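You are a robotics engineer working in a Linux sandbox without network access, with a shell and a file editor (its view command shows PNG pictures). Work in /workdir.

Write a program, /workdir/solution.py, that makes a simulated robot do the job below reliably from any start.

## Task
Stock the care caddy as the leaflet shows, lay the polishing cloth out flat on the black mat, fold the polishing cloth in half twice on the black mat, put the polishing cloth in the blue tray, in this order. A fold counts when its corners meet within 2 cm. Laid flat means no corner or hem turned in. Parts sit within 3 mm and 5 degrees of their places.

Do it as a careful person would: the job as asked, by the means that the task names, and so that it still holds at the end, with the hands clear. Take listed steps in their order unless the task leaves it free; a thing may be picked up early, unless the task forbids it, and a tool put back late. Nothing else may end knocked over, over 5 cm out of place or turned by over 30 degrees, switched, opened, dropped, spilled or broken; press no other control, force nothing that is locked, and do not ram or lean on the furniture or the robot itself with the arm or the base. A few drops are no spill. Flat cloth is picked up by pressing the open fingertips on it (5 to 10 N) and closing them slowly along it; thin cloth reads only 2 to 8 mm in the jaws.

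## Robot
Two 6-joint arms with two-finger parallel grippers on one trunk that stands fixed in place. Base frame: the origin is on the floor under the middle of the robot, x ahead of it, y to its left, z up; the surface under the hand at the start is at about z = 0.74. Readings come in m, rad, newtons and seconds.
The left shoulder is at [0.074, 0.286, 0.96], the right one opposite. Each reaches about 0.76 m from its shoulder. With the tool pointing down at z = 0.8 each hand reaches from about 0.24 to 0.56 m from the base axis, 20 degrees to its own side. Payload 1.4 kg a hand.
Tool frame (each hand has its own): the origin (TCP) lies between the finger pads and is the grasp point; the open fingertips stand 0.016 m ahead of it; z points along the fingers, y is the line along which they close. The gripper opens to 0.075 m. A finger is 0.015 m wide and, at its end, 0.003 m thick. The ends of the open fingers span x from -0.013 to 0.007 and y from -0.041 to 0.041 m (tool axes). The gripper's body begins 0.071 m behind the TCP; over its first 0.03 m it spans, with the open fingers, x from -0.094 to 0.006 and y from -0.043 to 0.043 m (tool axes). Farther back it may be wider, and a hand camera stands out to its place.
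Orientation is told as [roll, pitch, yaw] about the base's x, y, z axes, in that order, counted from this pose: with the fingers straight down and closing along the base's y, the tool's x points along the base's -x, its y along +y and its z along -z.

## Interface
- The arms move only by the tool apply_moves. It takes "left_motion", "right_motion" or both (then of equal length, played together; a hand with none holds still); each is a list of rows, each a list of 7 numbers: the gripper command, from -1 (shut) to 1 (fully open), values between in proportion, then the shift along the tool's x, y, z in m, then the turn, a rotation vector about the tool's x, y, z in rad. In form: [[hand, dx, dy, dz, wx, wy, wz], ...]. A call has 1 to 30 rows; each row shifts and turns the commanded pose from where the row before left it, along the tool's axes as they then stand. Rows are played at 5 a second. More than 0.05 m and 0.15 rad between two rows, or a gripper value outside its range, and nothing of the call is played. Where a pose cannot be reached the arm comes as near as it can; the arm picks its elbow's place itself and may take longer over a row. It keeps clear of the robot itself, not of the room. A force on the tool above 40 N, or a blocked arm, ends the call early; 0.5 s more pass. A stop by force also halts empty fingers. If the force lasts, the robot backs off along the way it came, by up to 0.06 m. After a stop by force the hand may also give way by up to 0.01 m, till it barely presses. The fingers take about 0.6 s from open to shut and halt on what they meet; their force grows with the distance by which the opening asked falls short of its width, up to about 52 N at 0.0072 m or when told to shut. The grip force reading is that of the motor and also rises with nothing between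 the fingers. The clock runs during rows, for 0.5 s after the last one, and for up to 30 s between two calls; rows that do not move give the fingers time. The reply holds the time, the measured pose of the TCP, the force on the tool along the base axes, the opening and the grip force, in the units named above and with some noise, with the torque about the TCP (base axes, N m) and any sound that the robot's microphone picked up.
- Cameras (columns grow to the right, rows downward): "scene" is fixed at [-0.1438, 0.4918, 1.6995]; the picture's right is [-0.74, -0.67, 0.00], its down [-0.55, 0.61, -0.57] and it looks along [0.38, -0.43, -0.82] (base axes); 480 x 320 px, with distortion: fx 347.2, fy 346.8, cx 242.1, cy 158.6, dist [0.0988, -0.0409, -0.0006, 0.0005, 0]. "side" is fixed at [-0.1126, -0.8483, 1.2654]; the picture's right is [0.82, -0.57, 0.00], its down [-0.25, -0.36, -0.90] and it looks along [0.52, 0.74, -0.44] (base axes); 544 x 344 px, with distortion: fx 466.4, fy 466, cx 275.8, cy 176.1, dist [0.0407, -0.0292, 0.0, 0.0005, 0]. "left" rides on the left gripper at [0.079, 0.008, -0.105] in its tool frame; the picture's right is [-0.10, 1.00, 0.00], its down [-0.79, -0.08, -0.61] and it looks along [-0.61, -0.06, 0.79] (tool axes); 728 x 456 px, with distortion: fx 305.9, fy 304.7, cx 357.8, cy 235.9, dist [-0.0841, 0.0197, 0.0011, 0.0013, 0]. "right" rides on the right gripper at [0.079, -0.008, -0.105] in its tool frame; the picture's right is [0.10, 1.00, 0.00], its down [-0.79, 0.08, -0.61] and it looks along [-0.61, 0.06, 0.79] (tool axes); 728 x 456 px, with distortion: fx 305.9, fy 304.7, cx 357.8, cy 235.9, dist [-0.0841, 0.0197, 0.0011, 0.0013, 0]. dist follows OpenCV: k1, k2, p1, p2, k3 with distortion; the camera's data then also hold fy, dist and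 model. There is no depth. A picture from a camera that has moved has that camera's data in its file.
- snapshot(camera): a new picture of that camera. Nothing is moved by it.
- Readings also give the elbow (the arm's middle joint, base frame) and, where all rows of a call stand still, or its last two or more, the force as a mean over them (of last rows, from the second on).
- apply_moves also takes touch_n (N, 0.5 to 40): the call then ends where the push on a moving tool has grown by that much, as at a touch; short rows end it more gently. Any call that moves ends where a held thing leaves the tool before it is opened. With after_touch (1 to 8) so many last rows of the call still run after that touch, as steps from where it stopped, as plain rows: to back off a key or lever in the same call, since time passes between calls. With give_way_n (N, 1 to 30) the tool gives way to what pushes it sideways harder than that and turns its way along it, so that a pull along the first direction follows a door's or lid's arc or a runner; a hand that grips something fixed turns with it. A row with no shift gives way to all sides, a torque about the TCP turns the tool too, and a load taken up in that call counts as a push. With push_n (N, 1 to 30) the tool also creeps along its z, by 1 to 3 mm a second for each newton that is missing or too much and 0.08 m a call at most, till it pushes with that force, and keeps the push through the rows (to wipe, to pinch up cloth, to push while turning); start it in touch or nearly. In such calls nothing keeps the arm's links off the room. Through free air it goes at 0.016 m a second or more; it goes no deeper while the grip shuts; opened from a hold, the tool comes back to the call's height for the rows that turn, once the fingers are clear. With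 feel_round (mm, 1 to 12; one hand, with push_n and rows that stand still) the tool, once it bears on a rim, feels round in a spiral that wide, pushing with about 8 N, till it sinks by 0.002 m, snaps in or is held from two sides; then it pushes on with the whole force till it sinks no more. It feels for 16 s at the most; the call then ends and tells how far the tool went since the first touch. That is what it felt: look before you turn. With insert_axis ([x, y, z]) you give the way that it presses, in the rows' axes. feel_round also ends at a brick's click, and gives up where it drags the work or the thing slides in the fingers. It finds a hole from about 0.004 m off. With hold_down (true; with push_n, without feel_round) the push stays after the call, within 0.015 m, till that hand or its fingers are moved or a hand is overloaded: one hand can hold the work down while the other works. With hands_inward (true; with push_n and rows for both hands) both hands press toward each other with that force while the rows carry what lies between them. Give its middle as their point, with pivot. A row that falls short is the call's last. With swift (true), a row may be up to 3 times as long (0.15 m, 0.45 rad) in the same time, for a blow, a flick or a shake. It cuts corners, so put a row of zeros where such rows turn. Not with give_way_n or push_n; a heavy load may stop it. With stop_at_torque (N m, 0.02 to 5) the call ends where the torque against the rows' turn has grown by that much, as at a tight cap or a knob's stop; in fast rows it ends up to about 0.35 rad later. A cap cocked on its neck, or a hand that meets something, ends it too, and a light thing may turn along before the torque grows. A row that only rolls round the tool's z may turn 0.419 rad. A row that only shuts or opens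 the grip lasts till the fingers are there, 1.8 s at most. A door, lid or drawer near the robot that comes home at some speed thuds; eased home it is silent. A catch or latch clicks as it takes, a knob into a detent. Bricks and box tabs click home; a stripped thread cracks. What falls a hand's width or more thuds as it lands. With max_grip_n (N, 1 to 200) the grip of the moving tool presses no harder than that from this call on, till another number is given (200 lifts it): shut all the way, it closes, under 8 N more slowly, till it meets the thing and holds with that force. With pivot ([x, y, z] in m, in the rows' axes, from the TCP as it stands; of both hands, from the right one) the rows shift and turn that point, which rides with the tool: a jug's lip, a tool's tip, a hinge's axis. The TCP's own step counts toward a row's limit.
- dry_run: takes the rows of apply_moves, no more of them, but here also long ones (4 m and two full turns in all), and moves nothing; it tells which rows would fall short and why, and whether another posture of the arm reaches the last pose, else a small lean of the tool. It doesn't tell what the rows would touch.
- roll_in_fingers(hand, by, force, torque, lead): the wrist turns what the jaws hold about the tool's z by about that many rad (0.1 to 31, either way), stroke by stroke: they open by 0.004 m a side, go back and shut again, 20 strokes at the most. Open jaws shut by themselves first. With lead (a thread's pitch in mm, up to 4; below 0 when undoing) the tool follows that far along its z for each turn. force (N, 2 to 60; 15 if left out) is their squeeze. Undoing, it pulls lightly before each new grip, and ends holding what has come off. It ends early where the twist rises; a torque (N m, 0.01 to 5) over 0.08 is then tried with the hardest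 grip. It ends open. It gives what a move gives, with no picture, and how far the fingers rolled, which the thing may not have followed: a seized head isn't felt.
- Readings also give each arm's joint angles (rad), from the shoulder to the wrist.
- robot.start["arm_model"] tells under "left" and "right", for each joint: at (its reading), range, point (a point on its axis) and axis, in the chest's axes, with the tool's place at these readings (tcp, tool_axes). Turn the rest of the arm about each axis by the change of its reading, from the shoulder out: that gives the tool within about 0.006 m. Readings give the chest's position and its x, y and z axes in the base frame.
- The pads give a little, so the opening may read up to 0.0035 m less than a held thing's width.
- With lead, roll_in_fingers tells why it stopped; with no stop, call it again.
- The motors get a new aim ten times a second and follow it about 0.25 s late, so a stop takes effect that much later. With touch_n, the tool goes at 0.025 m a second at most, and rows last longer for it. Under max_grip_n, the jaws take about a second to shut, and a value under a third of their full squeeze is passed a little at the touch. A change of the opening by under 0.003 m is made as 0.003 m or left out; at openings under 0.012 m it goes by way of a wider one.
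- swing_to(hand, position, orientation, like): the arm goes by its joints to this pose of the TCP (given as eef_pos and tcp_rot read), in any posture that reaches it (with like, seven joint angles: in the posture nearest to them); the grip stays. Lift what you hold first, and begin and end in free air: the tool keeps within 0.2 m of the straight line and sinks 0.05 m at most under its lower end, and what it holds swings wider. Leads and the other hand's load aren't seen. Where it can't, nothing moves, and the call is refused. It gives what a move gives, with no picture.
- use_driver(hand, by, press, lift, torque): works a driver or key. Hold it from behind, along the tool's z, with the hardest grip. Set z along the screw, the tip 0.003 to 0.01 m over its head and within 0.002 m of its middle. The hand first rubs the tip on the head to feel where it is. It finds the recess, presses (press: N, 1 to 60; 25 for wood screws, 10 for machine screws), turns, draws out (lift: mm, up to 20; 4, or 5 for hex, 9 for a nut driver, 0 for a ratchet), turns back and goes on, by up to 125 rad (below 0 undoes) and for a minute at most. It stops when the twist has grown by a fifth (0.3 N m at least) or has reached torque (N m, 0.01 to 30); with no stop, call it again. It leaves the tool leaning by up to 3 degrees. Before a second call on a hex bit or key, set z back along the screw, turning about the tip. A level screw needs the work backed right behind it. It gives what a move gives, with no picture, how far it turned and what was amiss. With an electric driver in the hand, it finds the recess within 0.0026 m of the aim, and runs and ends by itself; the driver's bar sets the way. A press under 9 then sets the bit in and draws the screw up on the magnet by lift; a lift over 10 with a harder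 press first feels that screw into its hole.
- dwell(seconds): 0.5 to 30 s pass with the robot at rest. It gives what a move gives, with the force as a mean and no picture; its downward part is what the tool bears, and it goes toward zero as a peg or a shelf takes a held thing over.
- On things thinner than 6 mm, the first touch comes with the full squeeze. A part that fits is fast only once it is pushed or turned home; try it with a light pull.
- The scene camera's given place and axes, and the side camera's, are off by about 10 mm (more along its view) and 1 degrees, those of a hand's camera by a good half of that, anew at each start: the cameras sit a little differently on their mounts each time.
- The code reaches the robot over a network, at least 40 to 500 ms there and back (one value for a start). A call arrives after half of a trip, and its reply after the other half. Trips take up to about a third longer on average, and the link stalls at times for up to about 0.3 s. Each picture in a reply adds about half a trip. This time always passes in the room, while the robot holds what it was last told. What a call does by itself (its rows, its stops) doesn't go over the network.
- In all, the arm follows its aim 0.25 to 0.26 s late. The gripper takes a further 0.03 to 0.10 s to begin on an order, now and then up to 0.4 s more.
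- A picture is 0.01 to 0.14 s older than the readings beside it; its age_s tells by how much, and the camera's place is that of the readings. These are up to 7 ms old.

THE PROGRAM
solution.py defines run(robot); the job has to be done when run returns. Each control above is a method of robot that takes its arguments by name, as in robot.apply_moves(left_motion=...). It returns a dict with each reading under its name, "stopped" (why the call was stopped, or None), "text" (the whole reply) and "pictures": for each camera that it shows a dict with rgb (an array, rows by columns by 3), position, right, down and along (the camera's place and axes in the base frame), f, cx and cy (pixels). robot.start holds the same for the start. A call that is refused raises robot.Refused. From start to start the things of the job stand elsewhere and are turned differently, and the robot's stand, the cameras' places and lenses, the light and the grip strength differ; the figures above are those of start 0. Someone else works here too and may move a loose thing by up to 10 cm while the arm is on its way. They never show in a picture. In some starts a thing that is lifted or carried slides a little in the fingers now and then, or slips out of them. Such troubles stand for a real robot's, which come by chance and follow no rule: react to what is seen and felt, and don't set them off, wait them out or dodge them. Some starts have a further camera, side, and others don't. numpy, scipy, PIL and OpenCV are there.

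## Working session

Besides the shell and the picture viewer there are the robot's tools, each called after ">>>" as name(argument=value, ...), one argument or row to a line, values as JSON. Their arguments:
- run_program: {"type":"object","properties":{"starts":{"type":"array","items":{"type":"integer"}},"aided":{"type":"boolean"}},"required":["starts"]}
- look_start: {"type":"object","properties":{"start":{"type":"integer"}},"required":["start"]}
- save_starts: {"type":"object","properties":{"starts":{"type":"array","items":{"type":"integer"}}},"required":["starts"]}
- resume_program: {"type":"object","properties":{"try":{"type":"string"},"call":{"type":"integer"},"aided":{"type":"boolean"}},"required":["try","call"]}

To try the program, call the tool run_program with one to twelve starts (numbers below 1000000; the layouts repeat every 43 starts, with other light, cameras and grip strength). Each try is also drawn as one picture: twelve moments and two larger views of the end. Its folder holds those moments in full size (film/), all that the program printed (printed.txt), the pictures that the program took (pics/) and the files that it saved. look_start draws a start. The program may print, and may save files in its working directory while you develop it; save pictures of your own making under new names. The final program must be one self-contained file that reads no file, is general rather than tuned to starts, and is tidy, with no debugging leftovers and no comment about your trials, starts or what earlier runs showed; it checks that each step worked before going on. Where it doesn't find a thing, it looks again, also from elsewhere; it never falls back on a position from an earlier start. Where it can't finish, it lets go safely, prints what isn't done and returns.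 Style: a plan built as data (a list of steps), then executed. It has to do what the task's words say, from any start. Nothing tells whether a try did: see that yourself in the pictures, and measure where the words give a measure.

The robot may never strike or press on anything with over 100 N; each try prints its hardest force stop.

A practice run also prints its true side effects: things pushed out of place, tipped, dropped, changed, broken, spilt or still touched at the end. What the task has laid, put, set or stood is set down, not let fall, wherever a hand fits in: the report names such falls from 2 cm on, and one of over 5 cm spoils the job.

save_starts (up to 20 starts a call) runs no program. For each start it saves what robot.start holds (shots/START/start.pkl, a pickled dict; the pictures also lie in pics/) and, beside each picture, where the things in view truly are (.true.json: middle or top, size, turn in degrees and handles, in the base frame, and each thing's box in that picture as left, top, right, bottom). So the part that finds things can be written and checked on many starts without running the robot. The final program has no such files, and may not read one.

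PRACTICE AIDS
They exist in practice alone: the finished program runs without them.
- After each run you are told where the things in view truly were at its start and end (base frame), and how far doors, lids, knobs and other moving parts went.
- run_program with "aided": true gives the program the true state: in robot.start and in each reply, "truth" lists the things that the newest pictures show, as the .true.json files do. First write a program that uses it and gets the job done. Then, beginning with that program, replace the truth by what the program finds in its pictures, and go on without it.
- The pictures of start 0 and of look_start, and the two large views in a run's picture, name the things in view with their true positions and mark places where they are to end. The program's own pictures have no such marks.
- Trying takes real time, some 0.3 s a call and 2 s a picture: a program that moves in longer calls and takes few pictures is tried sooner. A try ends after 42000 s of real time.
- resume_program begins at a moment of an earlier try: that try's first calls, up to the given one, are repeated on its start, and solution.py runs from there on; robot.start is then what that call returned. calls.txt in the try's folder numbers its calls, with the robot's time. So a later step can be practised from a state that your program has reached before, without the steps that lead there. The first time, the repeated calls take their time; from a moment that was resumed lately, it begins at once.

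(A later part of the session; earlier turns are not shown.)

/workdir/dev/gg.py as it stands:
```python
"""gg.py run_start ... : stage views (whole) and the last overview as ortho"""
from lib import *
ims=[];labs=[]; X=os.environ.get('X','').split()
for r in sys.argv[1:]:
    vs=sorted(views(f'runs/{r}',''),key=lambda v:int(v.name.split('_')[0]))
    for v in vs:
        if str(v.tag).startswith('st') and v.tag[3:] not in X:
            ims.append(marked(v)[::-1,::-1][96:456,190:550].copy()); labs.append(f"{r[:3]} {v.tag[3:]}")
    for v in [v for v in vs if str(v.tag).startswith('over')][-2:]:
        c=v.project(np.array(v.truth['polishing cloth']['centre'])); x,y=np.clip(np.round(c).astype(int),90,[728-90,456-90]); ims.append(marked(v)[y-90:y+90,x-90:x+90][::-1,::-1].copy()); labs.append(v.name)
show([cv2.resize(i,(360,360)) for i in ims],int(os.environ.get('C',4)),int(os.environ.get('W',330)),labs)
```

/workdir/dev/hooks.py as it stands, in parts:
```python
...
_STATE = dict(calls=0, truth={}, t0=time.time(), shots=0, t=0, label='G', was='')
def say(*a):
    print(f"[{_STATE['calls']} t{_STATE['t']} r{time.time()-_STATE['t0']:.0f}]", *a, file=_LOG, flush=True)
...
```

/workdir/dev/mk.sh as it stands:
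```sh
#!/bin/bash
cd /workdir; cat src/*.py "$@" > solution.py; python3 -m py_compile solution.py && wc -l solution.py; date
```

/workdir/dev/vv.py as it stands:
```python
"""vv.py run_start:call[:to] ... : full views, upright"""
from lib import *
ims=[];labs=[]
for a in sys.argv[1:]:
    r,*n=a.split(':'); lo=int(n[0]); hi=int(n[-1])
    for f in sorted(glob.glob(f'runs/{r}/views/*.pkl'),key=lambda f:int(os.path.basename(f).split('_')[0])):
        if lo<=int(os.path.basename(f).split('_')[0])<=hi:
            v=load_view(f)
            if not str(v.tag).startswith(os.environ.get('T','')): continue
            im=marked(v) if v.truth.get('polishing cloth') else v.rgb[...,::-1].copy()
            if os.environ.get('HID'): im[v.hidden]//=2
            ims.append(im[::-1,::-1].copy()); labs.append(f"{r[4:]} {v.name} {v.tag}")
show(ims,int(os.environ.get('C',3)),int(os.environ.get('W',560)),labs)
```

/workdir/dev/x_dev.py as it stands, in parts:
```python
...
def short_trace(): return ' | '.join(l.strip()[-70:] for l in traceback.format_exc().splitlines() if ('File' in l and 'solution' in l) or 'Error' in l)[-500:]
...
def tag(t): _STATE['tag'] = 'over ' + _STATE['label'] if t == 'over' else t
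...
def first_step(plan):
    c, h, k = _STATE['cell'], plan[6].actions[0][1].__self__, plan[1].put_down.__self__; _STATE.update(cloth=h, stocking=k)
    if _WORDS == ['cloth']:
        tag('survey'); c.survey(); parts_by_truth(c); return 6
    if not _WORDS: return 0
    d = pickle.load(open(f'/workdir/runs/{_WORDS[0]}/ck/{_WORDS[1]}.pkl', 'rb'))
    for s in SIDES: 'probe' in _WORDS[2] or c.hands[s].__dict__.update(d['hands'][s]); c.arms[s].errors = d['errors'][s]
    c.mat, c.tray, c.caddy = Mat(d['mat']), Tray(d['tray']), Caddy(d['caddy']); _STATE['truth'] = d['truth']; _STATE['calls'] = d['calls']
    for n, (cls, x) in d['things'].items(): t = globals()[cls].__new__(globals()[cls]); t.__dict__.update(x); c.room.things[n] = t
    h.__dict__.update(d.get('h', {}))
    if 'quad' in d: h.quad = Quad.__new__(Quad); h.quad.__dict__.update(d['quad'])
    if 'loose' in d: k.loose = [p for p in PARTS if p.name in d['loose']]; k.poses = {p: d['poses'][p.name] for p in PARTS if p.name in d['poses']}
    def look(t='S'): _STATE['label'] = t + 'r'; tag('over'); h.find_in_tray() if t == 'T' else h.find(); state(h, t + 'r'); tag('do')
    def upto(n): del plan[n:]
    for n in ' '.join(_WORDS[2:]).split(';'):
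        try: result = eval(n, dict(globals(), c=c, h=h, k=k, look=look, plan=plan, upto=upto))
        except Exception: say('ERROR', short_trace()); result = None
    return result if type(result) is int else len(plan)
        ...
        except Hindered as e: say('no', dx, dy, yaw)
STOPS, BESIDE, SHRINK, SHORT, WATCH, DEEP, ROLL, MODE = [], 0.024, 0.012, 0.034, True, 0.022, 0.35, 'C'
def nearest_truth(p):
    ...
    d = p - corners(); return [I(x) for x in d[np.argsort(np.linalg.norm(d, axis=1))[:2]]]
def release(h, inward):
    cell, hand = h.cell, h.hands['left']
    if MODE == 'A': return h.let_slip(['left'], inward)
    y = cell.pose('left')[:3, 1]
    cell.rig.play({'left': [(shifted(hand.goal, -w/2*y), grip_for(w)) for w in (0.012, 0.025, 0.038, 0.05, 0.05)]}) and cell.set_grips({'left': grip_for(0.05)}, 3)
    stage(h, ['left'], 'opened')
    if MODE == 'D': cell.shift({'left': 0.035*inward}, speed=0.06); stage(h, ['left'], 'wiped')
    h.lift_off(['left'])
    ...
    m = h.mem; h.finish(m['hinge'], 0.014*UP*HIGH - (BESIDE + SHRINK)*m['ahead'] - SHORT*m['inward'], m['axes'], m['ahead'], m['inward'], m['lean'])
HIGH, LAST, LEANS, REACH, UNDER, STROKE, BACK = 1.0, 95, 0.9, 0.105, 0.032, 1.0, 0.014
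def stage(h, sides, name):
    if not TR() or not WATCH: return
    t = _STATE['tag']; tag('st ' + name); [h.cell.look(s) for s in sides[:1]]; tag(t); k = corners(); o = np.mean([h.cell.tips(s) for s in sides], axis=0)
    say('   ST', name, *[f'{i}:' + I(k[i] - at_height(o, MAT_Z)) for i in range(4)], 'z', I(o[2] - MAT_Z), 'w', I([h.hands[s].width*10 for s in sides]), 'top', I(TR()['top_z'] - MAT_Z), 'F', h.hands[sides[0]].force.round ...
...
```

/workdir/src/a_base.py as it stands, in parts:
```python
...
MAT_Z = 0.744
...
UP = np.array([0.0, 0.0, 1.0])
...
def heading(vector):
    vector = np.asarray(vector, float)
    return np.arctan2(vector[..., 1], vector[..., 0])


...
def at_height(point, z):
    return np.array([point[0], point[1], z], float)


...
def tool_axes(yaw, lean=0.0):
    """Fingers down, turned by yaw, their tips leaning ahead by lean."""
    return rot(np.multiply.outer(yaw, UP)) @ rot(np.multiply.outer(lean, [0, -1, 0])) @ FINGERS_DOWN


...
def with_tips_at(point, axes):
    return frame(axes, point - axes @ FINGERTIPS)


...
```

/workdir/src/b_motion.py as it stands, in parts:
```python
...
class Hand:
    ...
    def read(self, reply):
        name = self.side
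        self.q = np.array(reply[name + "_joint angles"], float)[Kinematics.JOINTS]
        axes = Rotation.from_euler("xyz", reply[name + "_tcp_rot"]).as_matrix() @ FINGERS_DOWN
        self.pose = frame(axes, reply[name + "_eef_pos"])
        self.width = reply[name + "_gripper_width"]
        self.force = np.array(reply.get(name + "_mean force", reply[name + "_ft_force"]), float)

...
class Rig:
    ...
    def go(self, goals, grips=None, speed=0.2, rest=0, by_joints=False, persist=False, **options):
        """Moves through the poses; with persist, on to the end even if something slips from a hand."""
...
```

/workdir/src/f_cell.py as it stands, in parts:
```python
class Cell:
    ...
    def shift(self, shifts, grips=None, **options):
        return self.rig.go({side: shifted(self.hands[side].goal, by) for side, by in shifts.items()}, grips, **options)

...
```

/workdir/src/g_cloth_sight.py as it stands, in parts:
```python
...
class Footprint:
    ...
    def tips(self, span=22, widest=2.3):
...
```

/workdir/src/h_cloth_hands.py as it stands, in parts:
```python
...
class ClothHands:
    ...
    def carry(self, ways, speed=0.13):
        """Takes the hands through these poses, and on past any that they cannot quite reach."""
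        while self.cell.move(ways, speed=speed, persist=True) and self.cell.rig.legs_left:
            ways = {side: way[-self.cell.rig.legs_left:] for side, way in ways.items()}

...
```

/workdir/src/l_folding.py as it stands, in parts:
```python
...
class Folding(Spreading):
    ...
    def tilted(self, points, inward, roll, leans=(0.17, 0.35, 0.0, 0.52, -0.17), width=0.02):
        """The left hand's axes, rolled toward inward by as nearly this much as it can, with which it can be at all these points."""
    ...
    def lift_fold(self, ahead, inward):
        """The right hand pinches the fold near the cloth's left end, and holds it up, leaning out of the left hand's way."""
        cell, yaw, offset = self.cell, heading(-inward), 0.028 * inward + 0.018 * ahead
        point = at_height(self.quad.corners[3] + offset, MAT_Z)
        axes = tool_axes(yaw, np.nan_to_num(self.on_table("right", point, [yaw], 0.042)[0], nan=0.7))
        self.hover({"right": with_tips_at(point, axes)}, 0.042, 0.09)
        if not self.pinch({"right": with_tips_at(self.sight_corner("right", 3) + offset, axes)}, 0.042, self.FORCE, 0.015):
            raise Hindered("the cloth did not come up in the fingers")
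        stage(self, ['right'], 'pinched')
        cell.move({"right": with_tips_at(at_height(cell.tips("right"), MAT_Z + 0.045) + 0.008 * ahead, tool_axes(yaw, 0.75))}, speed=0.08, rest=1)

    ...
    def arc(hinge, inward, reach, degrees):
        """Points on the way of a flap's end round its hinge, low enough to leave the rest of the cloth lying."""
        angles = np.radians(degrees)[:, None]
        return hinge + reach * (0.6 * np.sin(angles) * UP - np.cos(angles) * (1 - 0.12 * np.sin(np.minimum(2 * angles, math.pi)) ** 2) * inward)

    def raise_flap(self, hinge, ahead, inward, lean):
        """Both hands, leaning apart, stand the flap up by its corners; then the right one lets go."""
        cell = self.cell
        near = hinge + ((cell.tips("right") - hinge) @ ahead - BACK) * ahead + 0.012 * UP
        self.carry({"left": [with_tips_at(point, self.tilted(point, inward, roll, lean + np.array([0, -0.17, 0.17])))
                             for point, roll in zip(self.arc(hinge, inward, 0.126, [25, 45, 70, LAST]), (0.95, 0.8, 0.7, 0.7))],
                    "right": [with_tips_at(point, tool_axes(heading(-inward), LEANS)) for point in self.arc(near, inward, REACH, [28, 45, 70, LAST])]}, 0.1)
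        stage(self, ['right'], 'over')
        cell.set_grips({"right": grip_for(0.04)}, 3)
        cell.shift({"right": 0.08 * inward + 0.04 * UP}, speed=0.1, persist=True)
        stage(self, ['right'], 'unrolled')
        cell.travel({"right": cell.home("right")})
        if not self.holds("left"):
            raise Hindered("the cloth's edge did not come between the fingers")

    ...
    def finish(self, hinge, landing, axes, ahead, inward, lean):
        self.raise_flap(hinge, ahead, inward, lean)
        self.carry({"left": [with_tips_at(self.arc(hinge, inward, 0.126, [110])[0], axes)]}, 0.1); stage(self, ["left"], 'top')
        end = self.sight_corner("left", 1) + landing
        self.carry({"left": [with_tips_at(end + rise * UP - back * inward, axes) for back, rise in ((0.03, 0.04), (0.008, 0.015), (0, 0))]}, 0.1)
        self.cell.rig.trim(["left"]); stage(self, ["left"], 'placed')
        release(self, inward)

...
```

>>> resume_program(
  try="146_start5",
  call=175,
  aided=true,
)

```text
start 5: the program ran to its end; ended at 377 s after 28 calls; force stops 0; side effects: none; picture: runs/147_start5/film.png
truly, at the start (base frame, m): floor oil bottle middle [0.219, -0.456, 0.79], turned -174.0 degrees; beeswax jar middle [0.288, -0.432, 0.76], turned 9.0 degrees; felt buffer middle [0.3, -0.551, 0.764], turned -9.0 degrees; light stain pot middle [0.24, -0.352, 0.763], turned -49.0 degrees; dark stain pot middle [0.279, -0.297, 0.763], turned -172.0 degrees; polishing cloth middle [0.47, 0.301, 0.76], its own corners [[0.431, 0.285, 0.741], [0.487, 0.192, 0.741], [0.421, 0.252, 0.747], [0.538, 0.385, 0.743]], 22% lying open; black mat top [0.353, -0.07, 0.744], turned -90.0 degrees; tray top [0.283, 0.285, 0.744], turned -92.0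 degrees; care caddy middle [0.423, -0.395, 0.753], turned -90.0 degrees; blue tray middle [0.283, 0.285, 0.75], turned -92.0 degrees; leaflet middle [0.679, -0.193, 0.873], turned -100.0 degrees
truly, at the end (base frame, m): floor oil bottle middle [0.219, -0.456, 0.79], turned -174.0 degrees; beeswax jar middle [0.288, -0.432, 0.76], turned 9.0 degrees; felt buffer middle [0.3, -0.551, 0.764], turned -9.0 degrees; light stain pot middle [0.24, -0.352, 0.763], turned -49.0 degrees; dark stain pot middle [0.279, -0.297, 0.763], turned -172.0 degrees; polishing cloth middle [0.267, 0.303, 0.751], its own corners [[0.338, 0.196, 0.749], [0.288, 0.376, 0.745], [0.3, 0.365, 0.747], [0.34, 0.197, 0.751]], 32% lying open; black mat top [0.353, -0.07, 0.744], turned -90.0 degrees; tray top [0.283, 0.285, 0.744], turned -92.0 degrees; blue tray middle [0.283, 0.285, 0.75], turned -92.0 degrees; shipping label middle [0.323, 0.555, 0.815], turned -90.0 degrees; label feeder middle [0.349, 0.555, 0.777], turned -90.0 degrees; care caddy middle [0.423, -0.395, 0.753], turned -90.0 degrees; yellow plug middle [0.33, -0.68, 0.747], turned -90.0 degrees; yellow lead middle [0.231, -0.71, 0.743]; yellow plug middle [0.33, -0.74, 0.747], turned -90.0 degrees; gypsum cube middle [0.423, -0.748, 0.775], turned -90.0 degrees
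```

```bash
cd /workdir && cat runs/147_start5/log.txt | cut -c1-330; ./py dev/gg.py 147_start5
```

```text
[176 t324.4 r272] ERROR File "solution.py", line 2866, in first_step | File "solution.py", line 2894, in again | File "solution.py", line 2632, in finish | File "solution.py", line 2612, in raise_flap | File "solution.py", line 2898, in stage | KeyError: 'tag'
[181 t335.9 r320] STATE Gr open 0.33 area 0.0262 sides [156,186,130,179] fill 0.824 dent 23 yaw 7 box [158,202] mat 1 MEET {21:4,30:4} z [6,1,2,8]
[185 t346.0 r333]    corner 2 [11,13,0] less truth ['[64,4,2]', '[68,6,1]']
[188 t351.6 r346]    ST before 0:[59,-199,6] 1:[-2,-5,1] 2:[-6,-7,2] 3:[63,-199,8] z 21 w [449] top 30 F [-0.  0.  1.]
[190 t354.1 r354]    ST under 0:[56,-170,6] 1:[-5,14,1] 2:[-9,10,3] 3:[60,-170,8] z 22 w [449] top 31 F [0. 1. 0.]
[193 t358.6 r377]    ST shut 0:[50,-158,7] 1:[-10,12,1] 2:[6,3,10] 3:[54,-157,9] z 9 w [25] top 26 F [-1.  1.  3.]
[195 t363.3 r412]    ST rim 0:[52,-150,7] 1:[-12,6,32] 2:[6,-5,55] 3:[55,-149,8] z 55 w [21] top 72 F [ 1.  0. -1.]
[197 t366.9 r444]    ST in 0:[48,-163,5] 1:[-8,10,2] 2:[9,-9,15] 3:[50,-162,7] z 19 w [21] top 37 F [-1. -0.  1.]
[203 t376.2 r480] STATE Tr open 0.32 area 0.0255 sides [139,168,153,183] fill 0.918 dent 13 yaw -0 box [155,180] mat 0 MEET {21:16,30:3} z [5,1,3,7] tray [88,93] mid [11,-3] top 0.776
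[203 t376.2 r480] END
```

View /workdir/view/a.png

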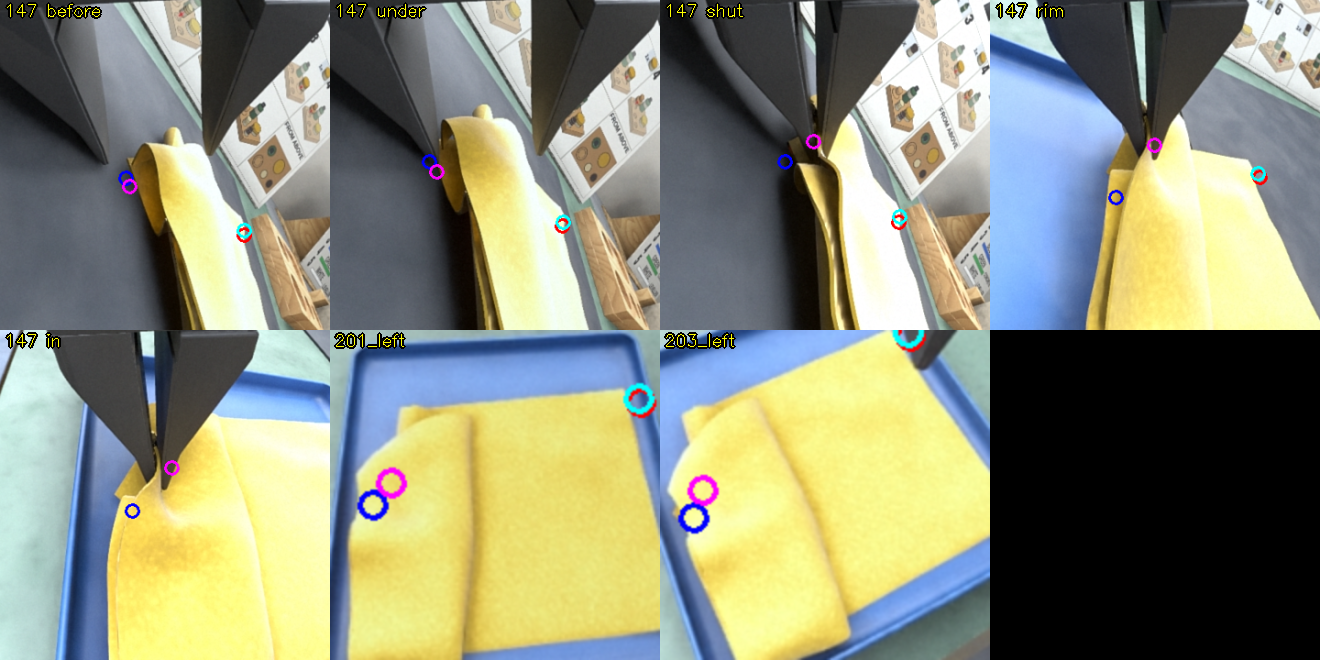

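```bash
cd /workdir && python3 - <<'E'
p='dev/x_dev.py'; s=open(p).read()
s=s.replace("t = _STATE['tag']; tag('st ' + name)","t = _STATE.get('tag'); tag('st ' + name)")
s=s.replace("except Exception: say('ERROR', short_trace()); result = None","except Exception: say('ERROR', short_trace()); result = None; break")
open(p,'w').write(s)
E
dev/mk.sh dev/hooks.py dev/x_dev.py; echo "148 146_start5 175 again(h);look('G');h.put_away();look('T')" >> dev/resume.txt
```

```text
2907 solution.py
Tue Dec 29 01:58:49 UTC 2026
```

>>> resume_program(
  try="146_start5",
  call=175,
  aided=true,
)

```text
start 5: the program ran to its end; ended at 395 s after 41 calls; force stops 0; side effects: none; picture: runs/148_start5/film.png
truly, at the start (base frame, m): floor oil bottle middle [0.219, -0.456, 0.79], turned -174.0 degrees; beeswax jar middle [0.288, -0.432, 0.76], turned 9.0 degrees; felt buffer middle [0.3, -0.551, 0.764], turned -9.0 degrees; light stain pot middle [0.24, -0.352, 0.763], turned -49.0 degrees; dark stain pot middle [0.279, -0.297, 0.763], turned -172.0 degrees; polishing cloth middle [0.47, 0.301, 0.76], its own corners [[0.431, 0.285, 0.741], [0.487, 0.192, 0.741], [0.421, 0.252, 0.747], [0.538, 0.385, 0.743]], 22% lying open; black mat top [0.353, -0.07, 0.744], turned -90.0 degrees; tray top [0.283, 0.285, 0.744], turned -92.0 degrees; care caddy middle [0.423, -0.395, 0.753], turned -90.0 degrees; blue tray middle [0.283, 0.285, 0.75], turned -92.0 degrees; leaflet middle [0.679, -0.193, 0.873], turned -100.0 degrees
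truly, at the end (base frame, m): floor oil bottle middle [0.219, -0.456, 0.79], turned -174.0 degrees; beeswax jar middle [0.288, -0.432, 0.76], turned 9.0 degrees; felt buffer middle [0.3, -0.551, 0.764], turned -9.0 degrees; light stain pot middle [0.24, -0.352, 0.763], turned -49.0 degrees; dark stain pot middle [0.279, -0.297, 0.763], turned -172.0 degrees; polishing cloth middle [0.27, 0.315, 0.749], its own corners [[0.327, 0.244, 0.745], [0.34, 0.251, 0.75], [0.331, 0.235, 0.75], [0.329, 0.242, 0.747]], 27% lying open; black mat top [0.353, -0.07, 0.744], turned -90.0 degrees; tray top [0.283, 0.285, 0.744], turned -92.0 degrees; blue tray middle [0.283, 0.285, 0.75], turned -92.0 degrees; shipping label middle [0.323, 0.555, 0.815], turned -90.0 degrees; label feeder middle [0.349, 0.555, 0.777], turned -90.0 degrees; care caddy middle [0.423, -0.395, 0.753], turned -90.0 degrees; yellow plug middle [0.33, -0.68, 0.747], turned -90.0 degrees; yellow lead middle [0.231, -0.71, 0.743]; yellow plug middle [0.33, -0.74, 0.747], turned -90.0 degrees; gypsum cube middle [0.423, -0.748, 0.775], turned -90.0 degrees
```

```bash
cd /workdir && cat runs/148_start5/log.txt | cut -c1-330; ./py dev/gg.py 148_start5
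```

```text
[177 t324.4 r44]    ST over 0:[107,-140,6] 1:[101,11,92] 2:[104,11,95] 3:[111,-140,8] z 77 w [38] top 101 F [ 1.  0. -1.]
[180 t329.7 r84]    ST unrolled 0:[111,-57,6] 1:[106,94,92] 2:[109,94,95] 3:[115,-57,8] z 114 w [399] top 95 F [ 1.  1. -0.]
[183 t337.6 r127]    ST top 0:[17,-106,6] 1:[18,6,91] 2:[21,5,94] 3:[21,-106,8] z 75 w [24] top 95 F [-1.  2.  0.]
[184 t337.6 r133]    corner 1 [-4,4,0] less truth ['[15,-3,-5]', '[19,-3,-3]']
[188 t343.6 r167]    ST placed 0:[9,-45,6] 1:[19,8,28] 2:[22,6,32] 3:[13,-44,10] z 14 w [24] top 35 F [ 3. -2.  1.]
[190 t346.4 r184]    ST opened 0:[14,-27,5] 1:[27,23,30] 2:[29,-5,32] 3:[18,-27,7] z 20 w [503] top 38 F [-2.  2. -0.]
[194 t352.9 r199] STATE Gr open 0.25 area 0.0206 sides [153,141,150,131] fill 0.912 dent 8 yaw 0 box [161,140] mat 1 at [[-8,-18,5],[5,35,29],[6,0,32],[-4,-18,7]] MAX 60 xy 55
[198 t363.0 r210]    corner 2 [2,-1,0] less truth ['[18,90,-26]', '[17,125,-29]']
[201 t368.6 r217]    ST before 0:[43,-147,5] 1:[56,-94,29] 2:[57,-129,32] 3:[47,-147,7] z 23 w [449] top 37 F [-1.  0.  1.]
[203 t371.1 r225]    ST under 0:[40,-119,5] 1:[53,-67,29] 2:[54,-101,32] 3:[44,-119,7] z 23 w [449] top 37 F [-1.  2.  1.]
[206 t375.7 r256]    ST shut 0:[38,-114,5] 1:[53,-61,28] 2:[52,-98,33] 3:[41,-115,7] z 10 w [32] top 38 F [-1.  1.  2.]
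[208 t381.0 r298]    ST rim 0:[42,-98,3] 1:[55,-88,7] 2:[47,-106,11] 3:[45,-99,5] z 54 w [32] top 74 F [ 2. -0. -1.]
[210 t384.5 r329]    ST in 0:[36,-117,1] 1:[49,-110,6] 2:[40,-126,7] 3:[37,-119,3] z 20 w [32] top 51 F [-0. -0.  4.]
[216 t394.1 r360] STATE Tr open 0.27 area 0.0216 sides [157,148,145,138] fill 0.938 dent 5 yaw -4 box [156,148] mat 0 at [[-5,1,1],[8,8,6],[-1,-8,6],[-3,-1,3]] MAX 18 xy 18 tray [88,90] mid [-6,18] top 0.767
[216 t394.1 r360] END
```

View /workdir/view/a.png

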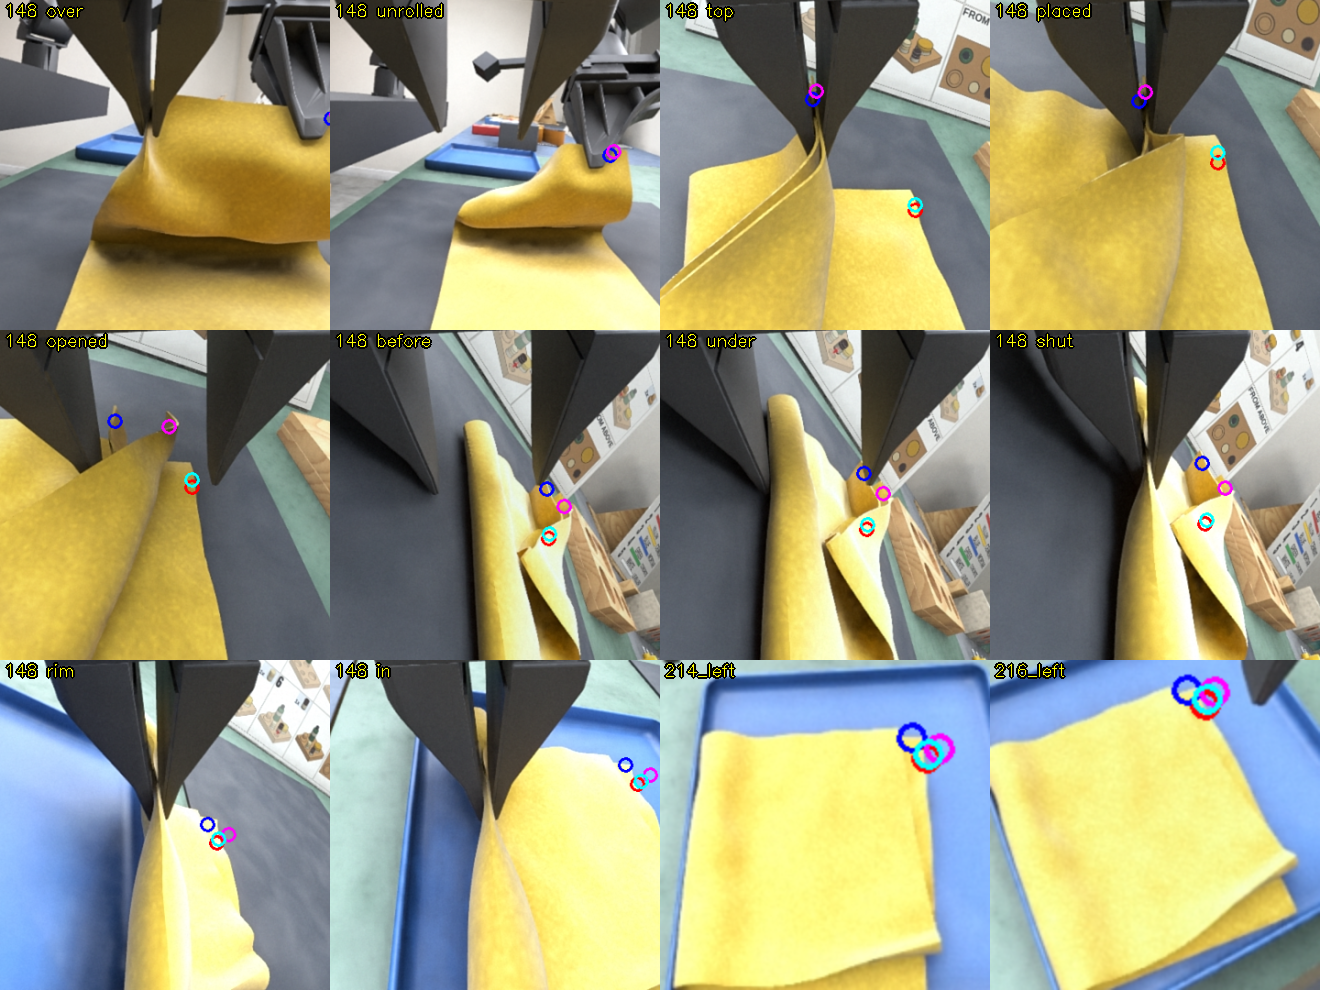

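```bash
cd /workdir && awk '$1>=176 && $1<=191' runs/148_start5/calls.log | cut -c1-120; cat dev/st.py | head -20; ./py dev/vv.py 148_start5:183:198
```

```text
176 324.4 go l tips [399,-47,79] aim [4,117,-52] F [-2.9,0.9,0.1] w 2.4 tilt -643 | r tips [315,-46,77] aim [12,113,-28]
178 327.7 set_grips l tips [400,-47,78] aim [2,-3,-1] F [-1.4,0.7,0.2] w 2.4 tilt -640 | r tips [308,-47,75] aim [-3,-1,
179 329.7 go l tips [400,-47,78] aim [2,-2,-1] F [-0.4,0.5,0.3] w 2.4 tilt -640 | r tips [311,-129,114] aim [-4,77,-36] 
181 335.8 go l tips [401,-47,78] aim [2,-2,-1] F [-1.3,1.3,1.0] w 2.4 tilt -640 | r tips [269,-488,233] aim [40,334,-121
182 337.6 go l tips [405,-80,75] aim [-2,35,0] F [-1.3,1.6,0.3] w 2.4 tilt -341 | r tips [269,-488,233] aim [0,-1,2] F [
185 341.3 go l tips [410,-155,17] aim [-9,73,56] F [-1.3,2.7,0.2] w 2.4 tilt -343 | r tips [269,-488,233] aim [0,0,2] F 
186 342.5 trim l tips [408,-158,14] aim [3,0,1] F [2.2,-1.2,1.2] w 2.4 tilt -353 | r tips [269,-488,233] aim [0,0,2] F [
187 343.6 trim l tips [405,-157,14] aim [2,-2,2] F [2.8,-1.9,0.9] w 2.4 tilt -357 | r tips [269,-488,233] aim [0,0,2] F 
189 346.4 release l tips [400,-174,20] aim [4,18,-3] F [-2.4,1.5,-0.5] w 50.3 tilt -335 | r tips [269,-488,233] aim [0,0
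191 348.5 go l tips [388,-160,71] aim [15,-19,-51] F [1.6,-1.7,-0.1] w 50.3 tilt -325 | r tips [269,-488,233] aim [0,0,2
"""st.py run_start ... : stage views and the last top view, one row a run"""
from lib import *
ims=[];labs=[];C=0
for r in sys.argv[1:]:
    vs=sorted(views(f'runs/{r}',''),key=lambda v:int(v.name.split('_')[0])); n=len(ims)
    for v in vs:
        if str(v.tag).startswith('st') and v.tag[3:] not in os.environ.get('X','').split():
            ims.append(marked(v)[::-1,::-1][:,136:592].copy()); labs.append(f"{r[:3]} {v.tag}")
    g=[v for v in vs if str(v.tag).startswith('over')]; g=[v for v in g if v.tag==g[-1].tag][-2:]
    ims.append(drawtop(g,g[-1].truth['polishing cloth']['centre'],float(os.environ.get('H',0.13)),tips=False)); labs.append(r); C=max(C,len(ims)-n)
show(ims,int(os.environ.get('C',C)),int(os.environ.get('W',240)),labs)
```

View /workdir/view/a.png

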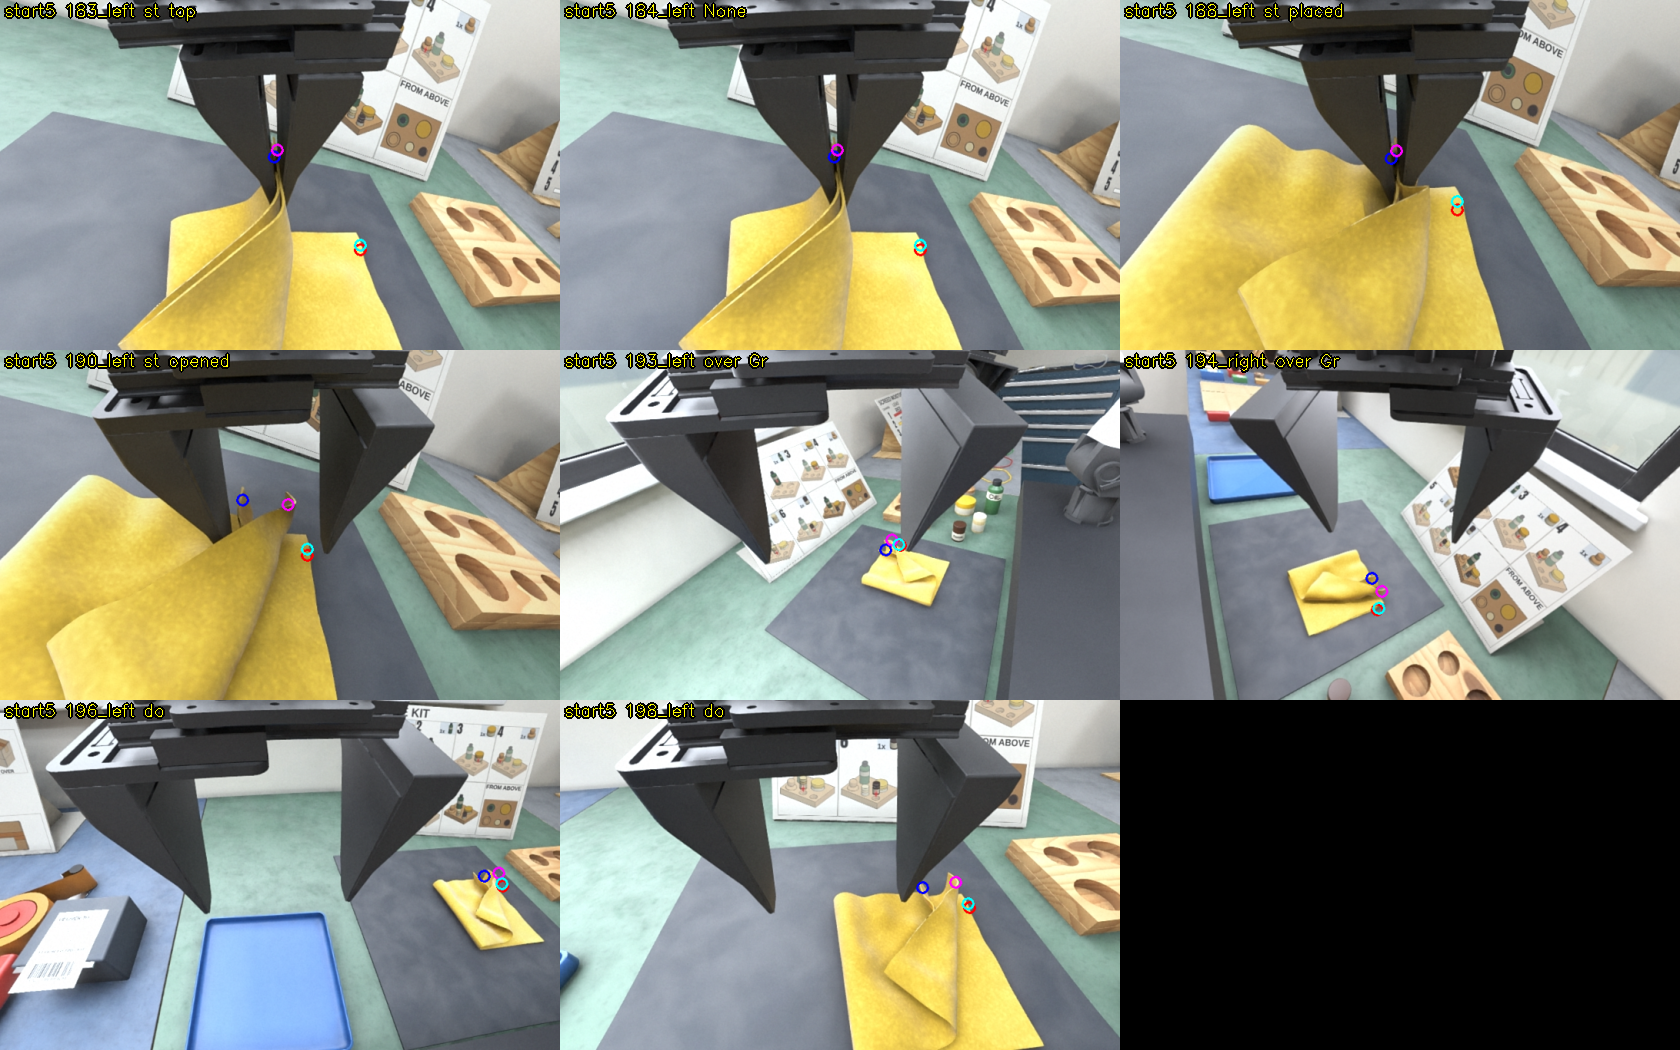

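```bash
cd /workdir && for r in 120 121 122 123 124 125 126 127 128 129 130 131 132 133 134 136 137 138 139 141 142 143; do for d in runs/${r}_start*; do [ -f $d/log.txt ] && grep -hE "STATE G|ST (placed|top|opened)" $d/log.txt | sed "s/^\[[^]]*\]/${d:5}/" | sed 's/ sides.*box/ box/' | cut -c1-150; done; done | head -70; grep -E "^(12[0-9]|13[0-9]|14[0-3]) " dev/resume.txt | cut -c1-170
```

```text
120_start4 STATE Gr open 0.5 area 0.0415 box [149,291] mat 1 MEET {21:5,30:6} z [12,1,1,8]
121_start4 STATE Gr open 0.5 area 0.0410 box [149,292] mat 1 MEET {21:10,30:6} z [9,5,1,7]
122_start4    ST top 0:[65,116,-124] 1:[62,-11,2] 2:[56,-13,4] 3:[62,121,-128] w [3,75]
122_start4    ST placed 0:[63,-1,-14] 1:[57,15,7] 2:[44,-14,22] 3:[61,1,-15] w [3,75]
122_start4 STATE Gr open 0.27 area 0.0218 box [151,161] mat 0 at [[4,11,4],[-1,-16,8],[-3,-5,8],[2,10,2]] MAX 27 xy 26
123_start4    ST top 0:[52,-39,-1] 1:[70,117,-126] 2:[67,121,-126] 3:[83,-62,-126] w [75,2]
123_start4    ST placed 0:[66,-3,-5] 1:[68,-1,-18] 2:[64,1,-18] 3:[85,-121,-18] w [75,2]
123_start4 STATE Gr open 0.32 area 0.0248 box [160,200] mat 1 MEET {10:33,20:29,21:5} z [24,1,1,1]
124_start4    ST top 0:[84,127,-120] 1:[23,-3,-35] 2:[91,-13,-124] 3:[80,130,-122] w [2,75]
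124_start4    ST placed 0:[84,16,-9] 1:[67,12,12] 2:[111,-98,-17] 3:[80,19,-12] w [2,75]
124_start4 STATE Gr open 0.3 area 0.0243 box [177,171] mat 1 MEET {10:18,20:116,30:4,31:16,32:119} z [7,17,1,6]
125_start4    ST top 0:[71,124,-67] 1:[59,25,-11] 2:[57,16,-7] 3:[67,128,-71] w [3,75]
125_start4    ST placed 0:[72,23,-18] 1:[65,13,1] 2:[58,10,3] 3:[69,26,-21] w [3,75]
125_start4 STATE Gr open 0.27 area 0.0218 box [150,148] mat 1 at [[6,-2,5],[-4,-1,17],[-5,6,13],[4,-3,3]] MAX 16 xy 14
126_start4    ST top 0:[65,125,-119] 1:[44,17,-2] 2:[52,-15,4] 3:[61,128,-123] w [2,75]
126_start4    ST placed 0:[61,22,-16] 1:[53,13,15] 2:[49,-20,14] 3:[59,24,-18] w [2,75]
126_start4 STATE Gr open 0.28 area 0.0234 box [155,160] mat 0 at [[1,10,4],[-3,-13,7],[3,-6,11],[-1,9,2]] MAX 24 xy 23
127_start4    ST top 0:[67,114,-68] 1:[60,-10,-27] 2:[90,-101,-77] 3:[62,122,-71] w [2,75]
127_start4    ST placed 0:[66,12,-7] 1:[62,-23,2] 2:[101,-113,-13] 3:[62,17,-9] w [2,75]
127_start4 STATE Gr open 0.3 area 0.0240 box [178,181] mat 0 MEET {10:32,21:101,30:6,31:37} z [6,16,1,4]
128_start4    ST top 0:[62,113,-90] 1:[56,-18,-21] 2:[90,-70,-100] 3:[57,120,-92] w [2,75]
128_start4    ST placed 0:[63,9,-9] 1:[53,-30,-6] 2:[82,-122,-11] 3:[59,13,-11] w [2,75]
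128_start4 STATE Gr open 0.28 area 0.0228 box [182,164] mat 0 MEET {10:37,21:98,30:5,31:41} z [5,14,3,4]
131_start5    ST top 0:[-153,126,-66] 1:[-26,-96,-66] 2:[47,-48,-65] 3:[131,136,-66] w [20,745] top 71
131_start5    ST placed 0:[-158,13,-17] 1:[3,-104,2] 2:[117,9,2] 3:[127,24,-17] w [20,745] top 37
136_start5    ST top 0:[49,-135,7] 1:[54,1,34] 2:[63,-26,65] 3:[53,-135,8] z 79 w [20] top 97 F [-2.  2. -1.]
136_start5    ST placed 0:[40,-27,5] 1:[51,15,8] 2:[69,-14,11] 3:[43,-27,7] z 17 w [20] top 42 F [0. 0. 2.]
136_start5 STATE Gr open 0.28 area 0.0227 box [170,147] mat 1 at [[-13,-11,2],[8,19,6],[16,3,5],[-10,-11,3]] MAX 36 xy 36
137_start5 STATE Gr open 0.5 area 0.0410 box [147,292] mat 1 MEET {21:5,30:3} z [7,1,2,9]
138_start5    ST top 0:[14,-142,7] 1:[33,138,5] 2:[35,-5,85] 3:[18,-141,9] z 80 w [18] top 90 F [-2.  2.  0.]
138_start5    ST placed 0:[17,-34,6] 1:[44,199,1] 2:[35,-4,25] 3:[21,-32,9] z 19 w [18] top 34 F [-3.  2.  1.]
138_start5 STATE Gr open 0.35 area 0.0273 box [151,241] mat 1 MEET {20:10,30:4,32:9} z [3,1,13,4]
139_start5    ST top 0:[31,-138,7] 1:[29,143,4] 2:[37,-9,96] 3:[34,-136,9] z 81 w [17] top 99 F [-1.  2. -1.]
139_start5    ST placed 0:[30,-24,4] 1:[62,192,1] 2:[37,-1,32] 3:[34,-23,4] z 17 w [17] top 43 F [-2.  2.  0.]
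139_start5 STATE Gr open 0.34 area 0.0268 box [160,240] mat 1 MEET {20:15,30:4,32:18} z [5,1,10,6]
141_start5 STATE Gr open 0.47 area 0.0389 box [156,284] mat 1 MEET {21:10,30:4} z [6,1,3,8]
142_start5 STATE Gr open 0.5 area 0.0421 box [146,293] mat 1 MEET {21:10,30:4} z [7,1,2,9]
143_start5    ST top 0:[14,-131,7] 1:[29,-4,106] 2:[29,-6,106] 3:[17,-131,9] z 79 w [24] top 108 F [-3.  2. -1.]
143_start5    ST placed 0:[3,-29,4] 1:[25,8,38] 2:[26,6,39] 3:[6,-29,6] z 14 w [24] top 42 F [ 2. -2.  3.]
143_start5 STATE Gr open 0.29 area 0.0234 box [163,156] mat 1 at [[-12,11,1],[10,-9,5],[10,-12,3],[-8,10,2]] MAX 32 xy 32
120 118_start4 258 look('F');p1(h,W=70,W2=30);look('G')
121 118_start4 258 look('F');p1(h,W=55,W2=16);look('G')
122 118_start4 258 look('F');p1(h,W=70,W2=30);look('G')
123 118_start4 258 look('F');p1(h,-1,W=74,W2=30,inset=8,roll=63,depth=15);look('G')
124 118_start4 258 look('F');p1(h,W=70,W2=30,aside=-16);look('G')
125 118_start4 258 look('F');p1(h,W=70,W2=30,aside=-5,high=0.6,lead=35);look('G')
126 118_start4 258 look('F');p1(h,W=70,W2=30,twist=35,lead=25);look('G')
127 118_start4 258 look('F');p2(h);look('G')
128 118_start4 258 look('F');p2(h,W=48,edge=4,aside=8,high=0.8,zs=10);look('G')
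129 118_start4 258 look('F');p3(h);look('F');p3(h,roll=24,Wi=52,depth=8);look('F')
130 118_start5 123 look();place(h);look();f1(h);look('F')
131 118_start5 123 look();r1(h);look('F')
132 118_start5 123 look();hump1(h,'left',2,3,45,0);hump1(h,'right',1,0,60,0);hump1(h,'left',3,0,55,14);hump1(h,'right',0,3,70,22);look('F')
133 118_start5 123 look();edge1(h,3,32);edge1(h,0,25);edge1(h,2,19);edge1(h,1,13);look('F')
134 118_start5 123 look();m1(h,32,stops=(2,3,4,5,6,7,8,9));look('F')
135 118_start5 123 look();knob(STOPS=[4,5,6,7]);h.fold_once();look('F');h.fold_again();look('G');h.put_away();look('T')
136 135_start5 155 look('F');h.fold_again();look('G');h.put_away();look('T')
137 135_start5 155 look('F');knob(BESIDE=0.045,SHRINK=0.002);h.fold_again();look('G')
138 135_start5 155 look('F');knob(BESIDE=0.048,SHRINK=0.004,KEEP=0.5);h.fold_again();look('G')
139 135_start5 155 look('F');knob(BESIDE=0.048,SHRINK=0.008,KEEP=1.0,HUMP_TO=0.024,DEEP=0.023,CLEAR=0.002,SHORT=0.028);h.fold_again();look('G')
140 135_start5 155 look('F');rockhump(h,'left');rockhump(h,'right',F=18.0)
141 135_start5 155 look('F');arch2(h);look('G')
142 135_start5 155 look('F');lift2(h);look('G')
143 135_start5 155 look('F');lift2(h);look('G')
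```

```bash
cd /workdir && python3 - <<'E'
p='src/l_folding.py'; s=open(p).read()
a=s.index("    def raise_flap"); b=s.index("        stage(self, ['right'], 'over')")
s=s[:a]+'''    def turn_flap(self, hinge, ahead, inward, lean):
        """Both hands, leaning apart, carry the flap over by its corners; then the right one lets go."""
        cell = self.cell
        far = self.arc(hinge, inward, 0.126, [25, 45, 65, 85, 105, LAST])
        near = self.arc(at_height(cell.tips("right"), MAT_Z + 0.012) + (0.142 - INSET) * inward - BACK * ahead, inward, 0.128 - INSET, [28, 45, 65, 90, 115, LAST + 15])
        self.carry({"left": [with_tips_at(point, self.tilted(point, inward, roll, lean + np.array([0, -0.17, 0.17])))
                             for point, roll in zip(far, (0.95, 0.8, 0.7, 0.7, 0.7, 0.7))],
                    "right": [with_tips_at(point, tool_axes(heading(-inward), LEANS)) for point in near]}, 0.1)
'''+s[b:]
s=s.replace("0.028 * inward + 0.018 * ahead","INSET * inward + 0.018 * ahead")
s=s.replace('''        cell.shift({"right": 0.08 * inward + 0.04 * UP}''','''        cell.shift({"right": 0.08 * inward + 0.02 * UP}''')
s=s.replace("self.raise_flap(","self.turn_flap(").replace('''with_tips_at(self.arc(hinge, inward, 0.126, [110])[0], axes)]}, 0.1)''','''with_tips_at(self.cell.tips("left"), axes)]})''')
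s=s.replace("((0.03, 0.04), (0.008, 0.015), (0, 0))","((0.012, 0.025), (0.003, 0.01), (0, 0))").replace("release(self, inward)","release(self, ahead, inward)")
open(p,'w').write(s)
p='dev/x_dev.py'; s=open(p).read()
s=s.replace("HIGH, LAST, LEANS, REACH, UNDER, STROKE, BACK = 1.0, 95, 0.9, 0.105, 0.032, 1.0, 0.014\n","HIGH, LAST, LEANS, INSET, UNDER, STROKE, BACK, WIPE = 1.0, 125, 0.9, 0.028, 0.032, 1.0, 0.014, (0.045, 0.045)\n")
s=s.replace("def release(h, inward):","def release(h, ahead, inward):").replace("cell.shift({'left': 0.035*inward}, speed=0.06)","cell.shift({'left': WIPE[1]*inward - WIPE[0]*ahead}, speed=0.06)").replace("0.35, 'C'","0.35, 'D'")
open(p,'w').write(s)
E
dev/mk.sh dev/hooks.py dev/x_dev.py; echo "149 146_start5 175 again(h);look('G')" >> dev/resume.txt
```

```text
2908 solution.py
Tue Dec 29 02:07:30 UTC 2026
```

>>> resume_program(
  try="146_start5",
  call=175,
  aided=true,
)

```text
start 5: the program ran to its end; ended at 360 s after 22 calls; force stops 0; side effects: none; picture: runs/149_start5/film.png
truly, at the start (base frame, m): floor oil bottle middle [0.219, -0.456, 0.79], turned -174.0 degrees; beeswax jar middle [0.288, -0.432, 0.76], turned 9.0 degrees; felt buffer middle [0.3, -0.551, 0.764], turned -9.0 degrees; light stain pot middle [0.24, -0.352, 0.763], turned -49.0 degrees; dark stain pot middle [0.279, -0.297, 0.763], turned -172.0 degrees; polishing cloth middle [0.47, 0.301, 0.76], its own corners [[0.431, 0.285, 0.741], [0.487, 0.192, 0.741], [0.421, 0.252, 0.747], [0.538, 0.385, 0.743]], 22% lying open; black mat top [0.353, -0.07, 0.744], turned -90.0 degrees; tray top [0.283, 0.285, 0.744], turned -92.0 degrees; care caddy middle [0.423, -0.395, 0.753], turned -90.0 degrees; blue tray middle [0.283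, 0.285, 0.75], turned -92.0 degrees; leaflet middle [0.679, -0.193, 0.873], turned -100.0 degrees
truly, at the end (base frame, m): floor oil bottle middle [0.219, -0.456, 0.79], turned -174.0 degrees; beeswax jar middle [0.288, -0.432, 0.76], turned 9.0 degrees; felt buffer middle [0.3, -0.551, 0.764], turned -9.0 degrees; light stain pot middle [0.24, -0.352, 0.763], turned -49.0 degrees; dark stain pot middle [0.279, -0.297, 0.763], turned -172.0 degrees; polishing cloth middle [0.354, -0.139, 0.748], its own corners [[0.419, -0.197, 0.745], [0.416, -0.21, 0.749], [0.43, -0.209, 0.748], [0.423, -0.197, 0.747]], 27% lying open; black mat top [0.353, -0.07, 0.744], turned -90.0 degrees; tray top [0.283, 0.285, 0.744], turned -92.0 degrees; blue tray middle [0.283, 0.285, 0.75], turned -92.0 degrees; care caddy middle [0.423, -0.395, 0.753], turned -90.0 degrees
```

```bash
cd /workdir && cat runs/149_start5/log.txt | cut -c1-330; awk '$1>=176 && $1<=195' runs/149_start5/calls.log | cut -c1-50; ./py dev/gg.py 149_start5
```

```text
[177 t325.4 r37]    ST over 0:[108,-63,7] 1:[98,24,76] 2:[101,24,79] 3:[111,-62,9] z 50 w [38] top 79 F [0. 0. 1.]
[180 t330.5 r64]    ST unrolled 0:[113,23,7] 1:[104,111,76] 2:[107,110,78] 3:[116,24,9] z 63 w [398] top 79 F [-1.  2. -0.]
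[183 t338.7 r119]    ST top 0:[20,-76,7] 1:[18,6,80] 2:[21,5,83] 3:[23,-75,9] z 64 w [24] top 83 F [-1.  2. -0.]
[184 t338.7 r124]    corner 1 [-3,3,0] less truth ['[16,-5,-6]', '[19,-4,-4]']
[189 t345.6 r173]    ST placed 0:[15,-40,4] 1:[18,7,28] 2:[21,6,31] 3:[18,-39,6] z 14 w [24] top 36 F [ 2. -2.  1.]
[191 t348.3 r193]    ST opened 0:[19,-22,4] 1:[26,17,34] 2:[26,2,42] 3:[22,-22,6] z 21 w [501] top 45 F [-2.  3.  0.]
[193 t351.2 r214]    ST wiped 0:[66,24,1] 1:[62,12,4] 2:[76,12,4] 3:[69,24,3] z 21 w [501] top 20 F [-0.  0.  0.]
[197 t357.8 r232] STATE Gr open 0.27 area 0.0221 sides [153,143,147,152] fill 0.962 dent 2 yaw 3 box [153,150] mat 1 at [[-3,6,1],[-6,-7,5],[8,-6,4],[1,6,3]] MAX 17 xy 16
[197 t357.8 r232] END
176 325.4 go l tips [397,-110,64] aim [5,180,-36] 
178 328.5 set_grips l tips [399,-110,63] aim [3,-1
179 330.5 go l tips [399,-110,63] aim [3,-1,1] F [
181 336.9 go l tips [399,-110,64] aim [3,0,0] F [-
182 338.7 go l tips [403,-110,64] aim [-1,4,-3] F 
185 342.1 go l tips [411,-156,18] aim [-12,45,43] 
186 343.3 trim l tips [409,-159,13] aim [3,-1,3] F
187 344.4 trim l tips [407,-158,13] aim [2,-2,3] F
188 345.6 trim l tips [405,-155,14] aim [1,-4,2] F
190 348.3 release l tips [400,-174,21] aim [8,19,-
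192 351.2 go l tips [354,-221,21] aim [49,39,0] F 
194 353.3 go l tips [342,-204,72] aim [16,-22,-51]
195 357.8 go l tips [297,146,315] aim [52,-345,-23
```

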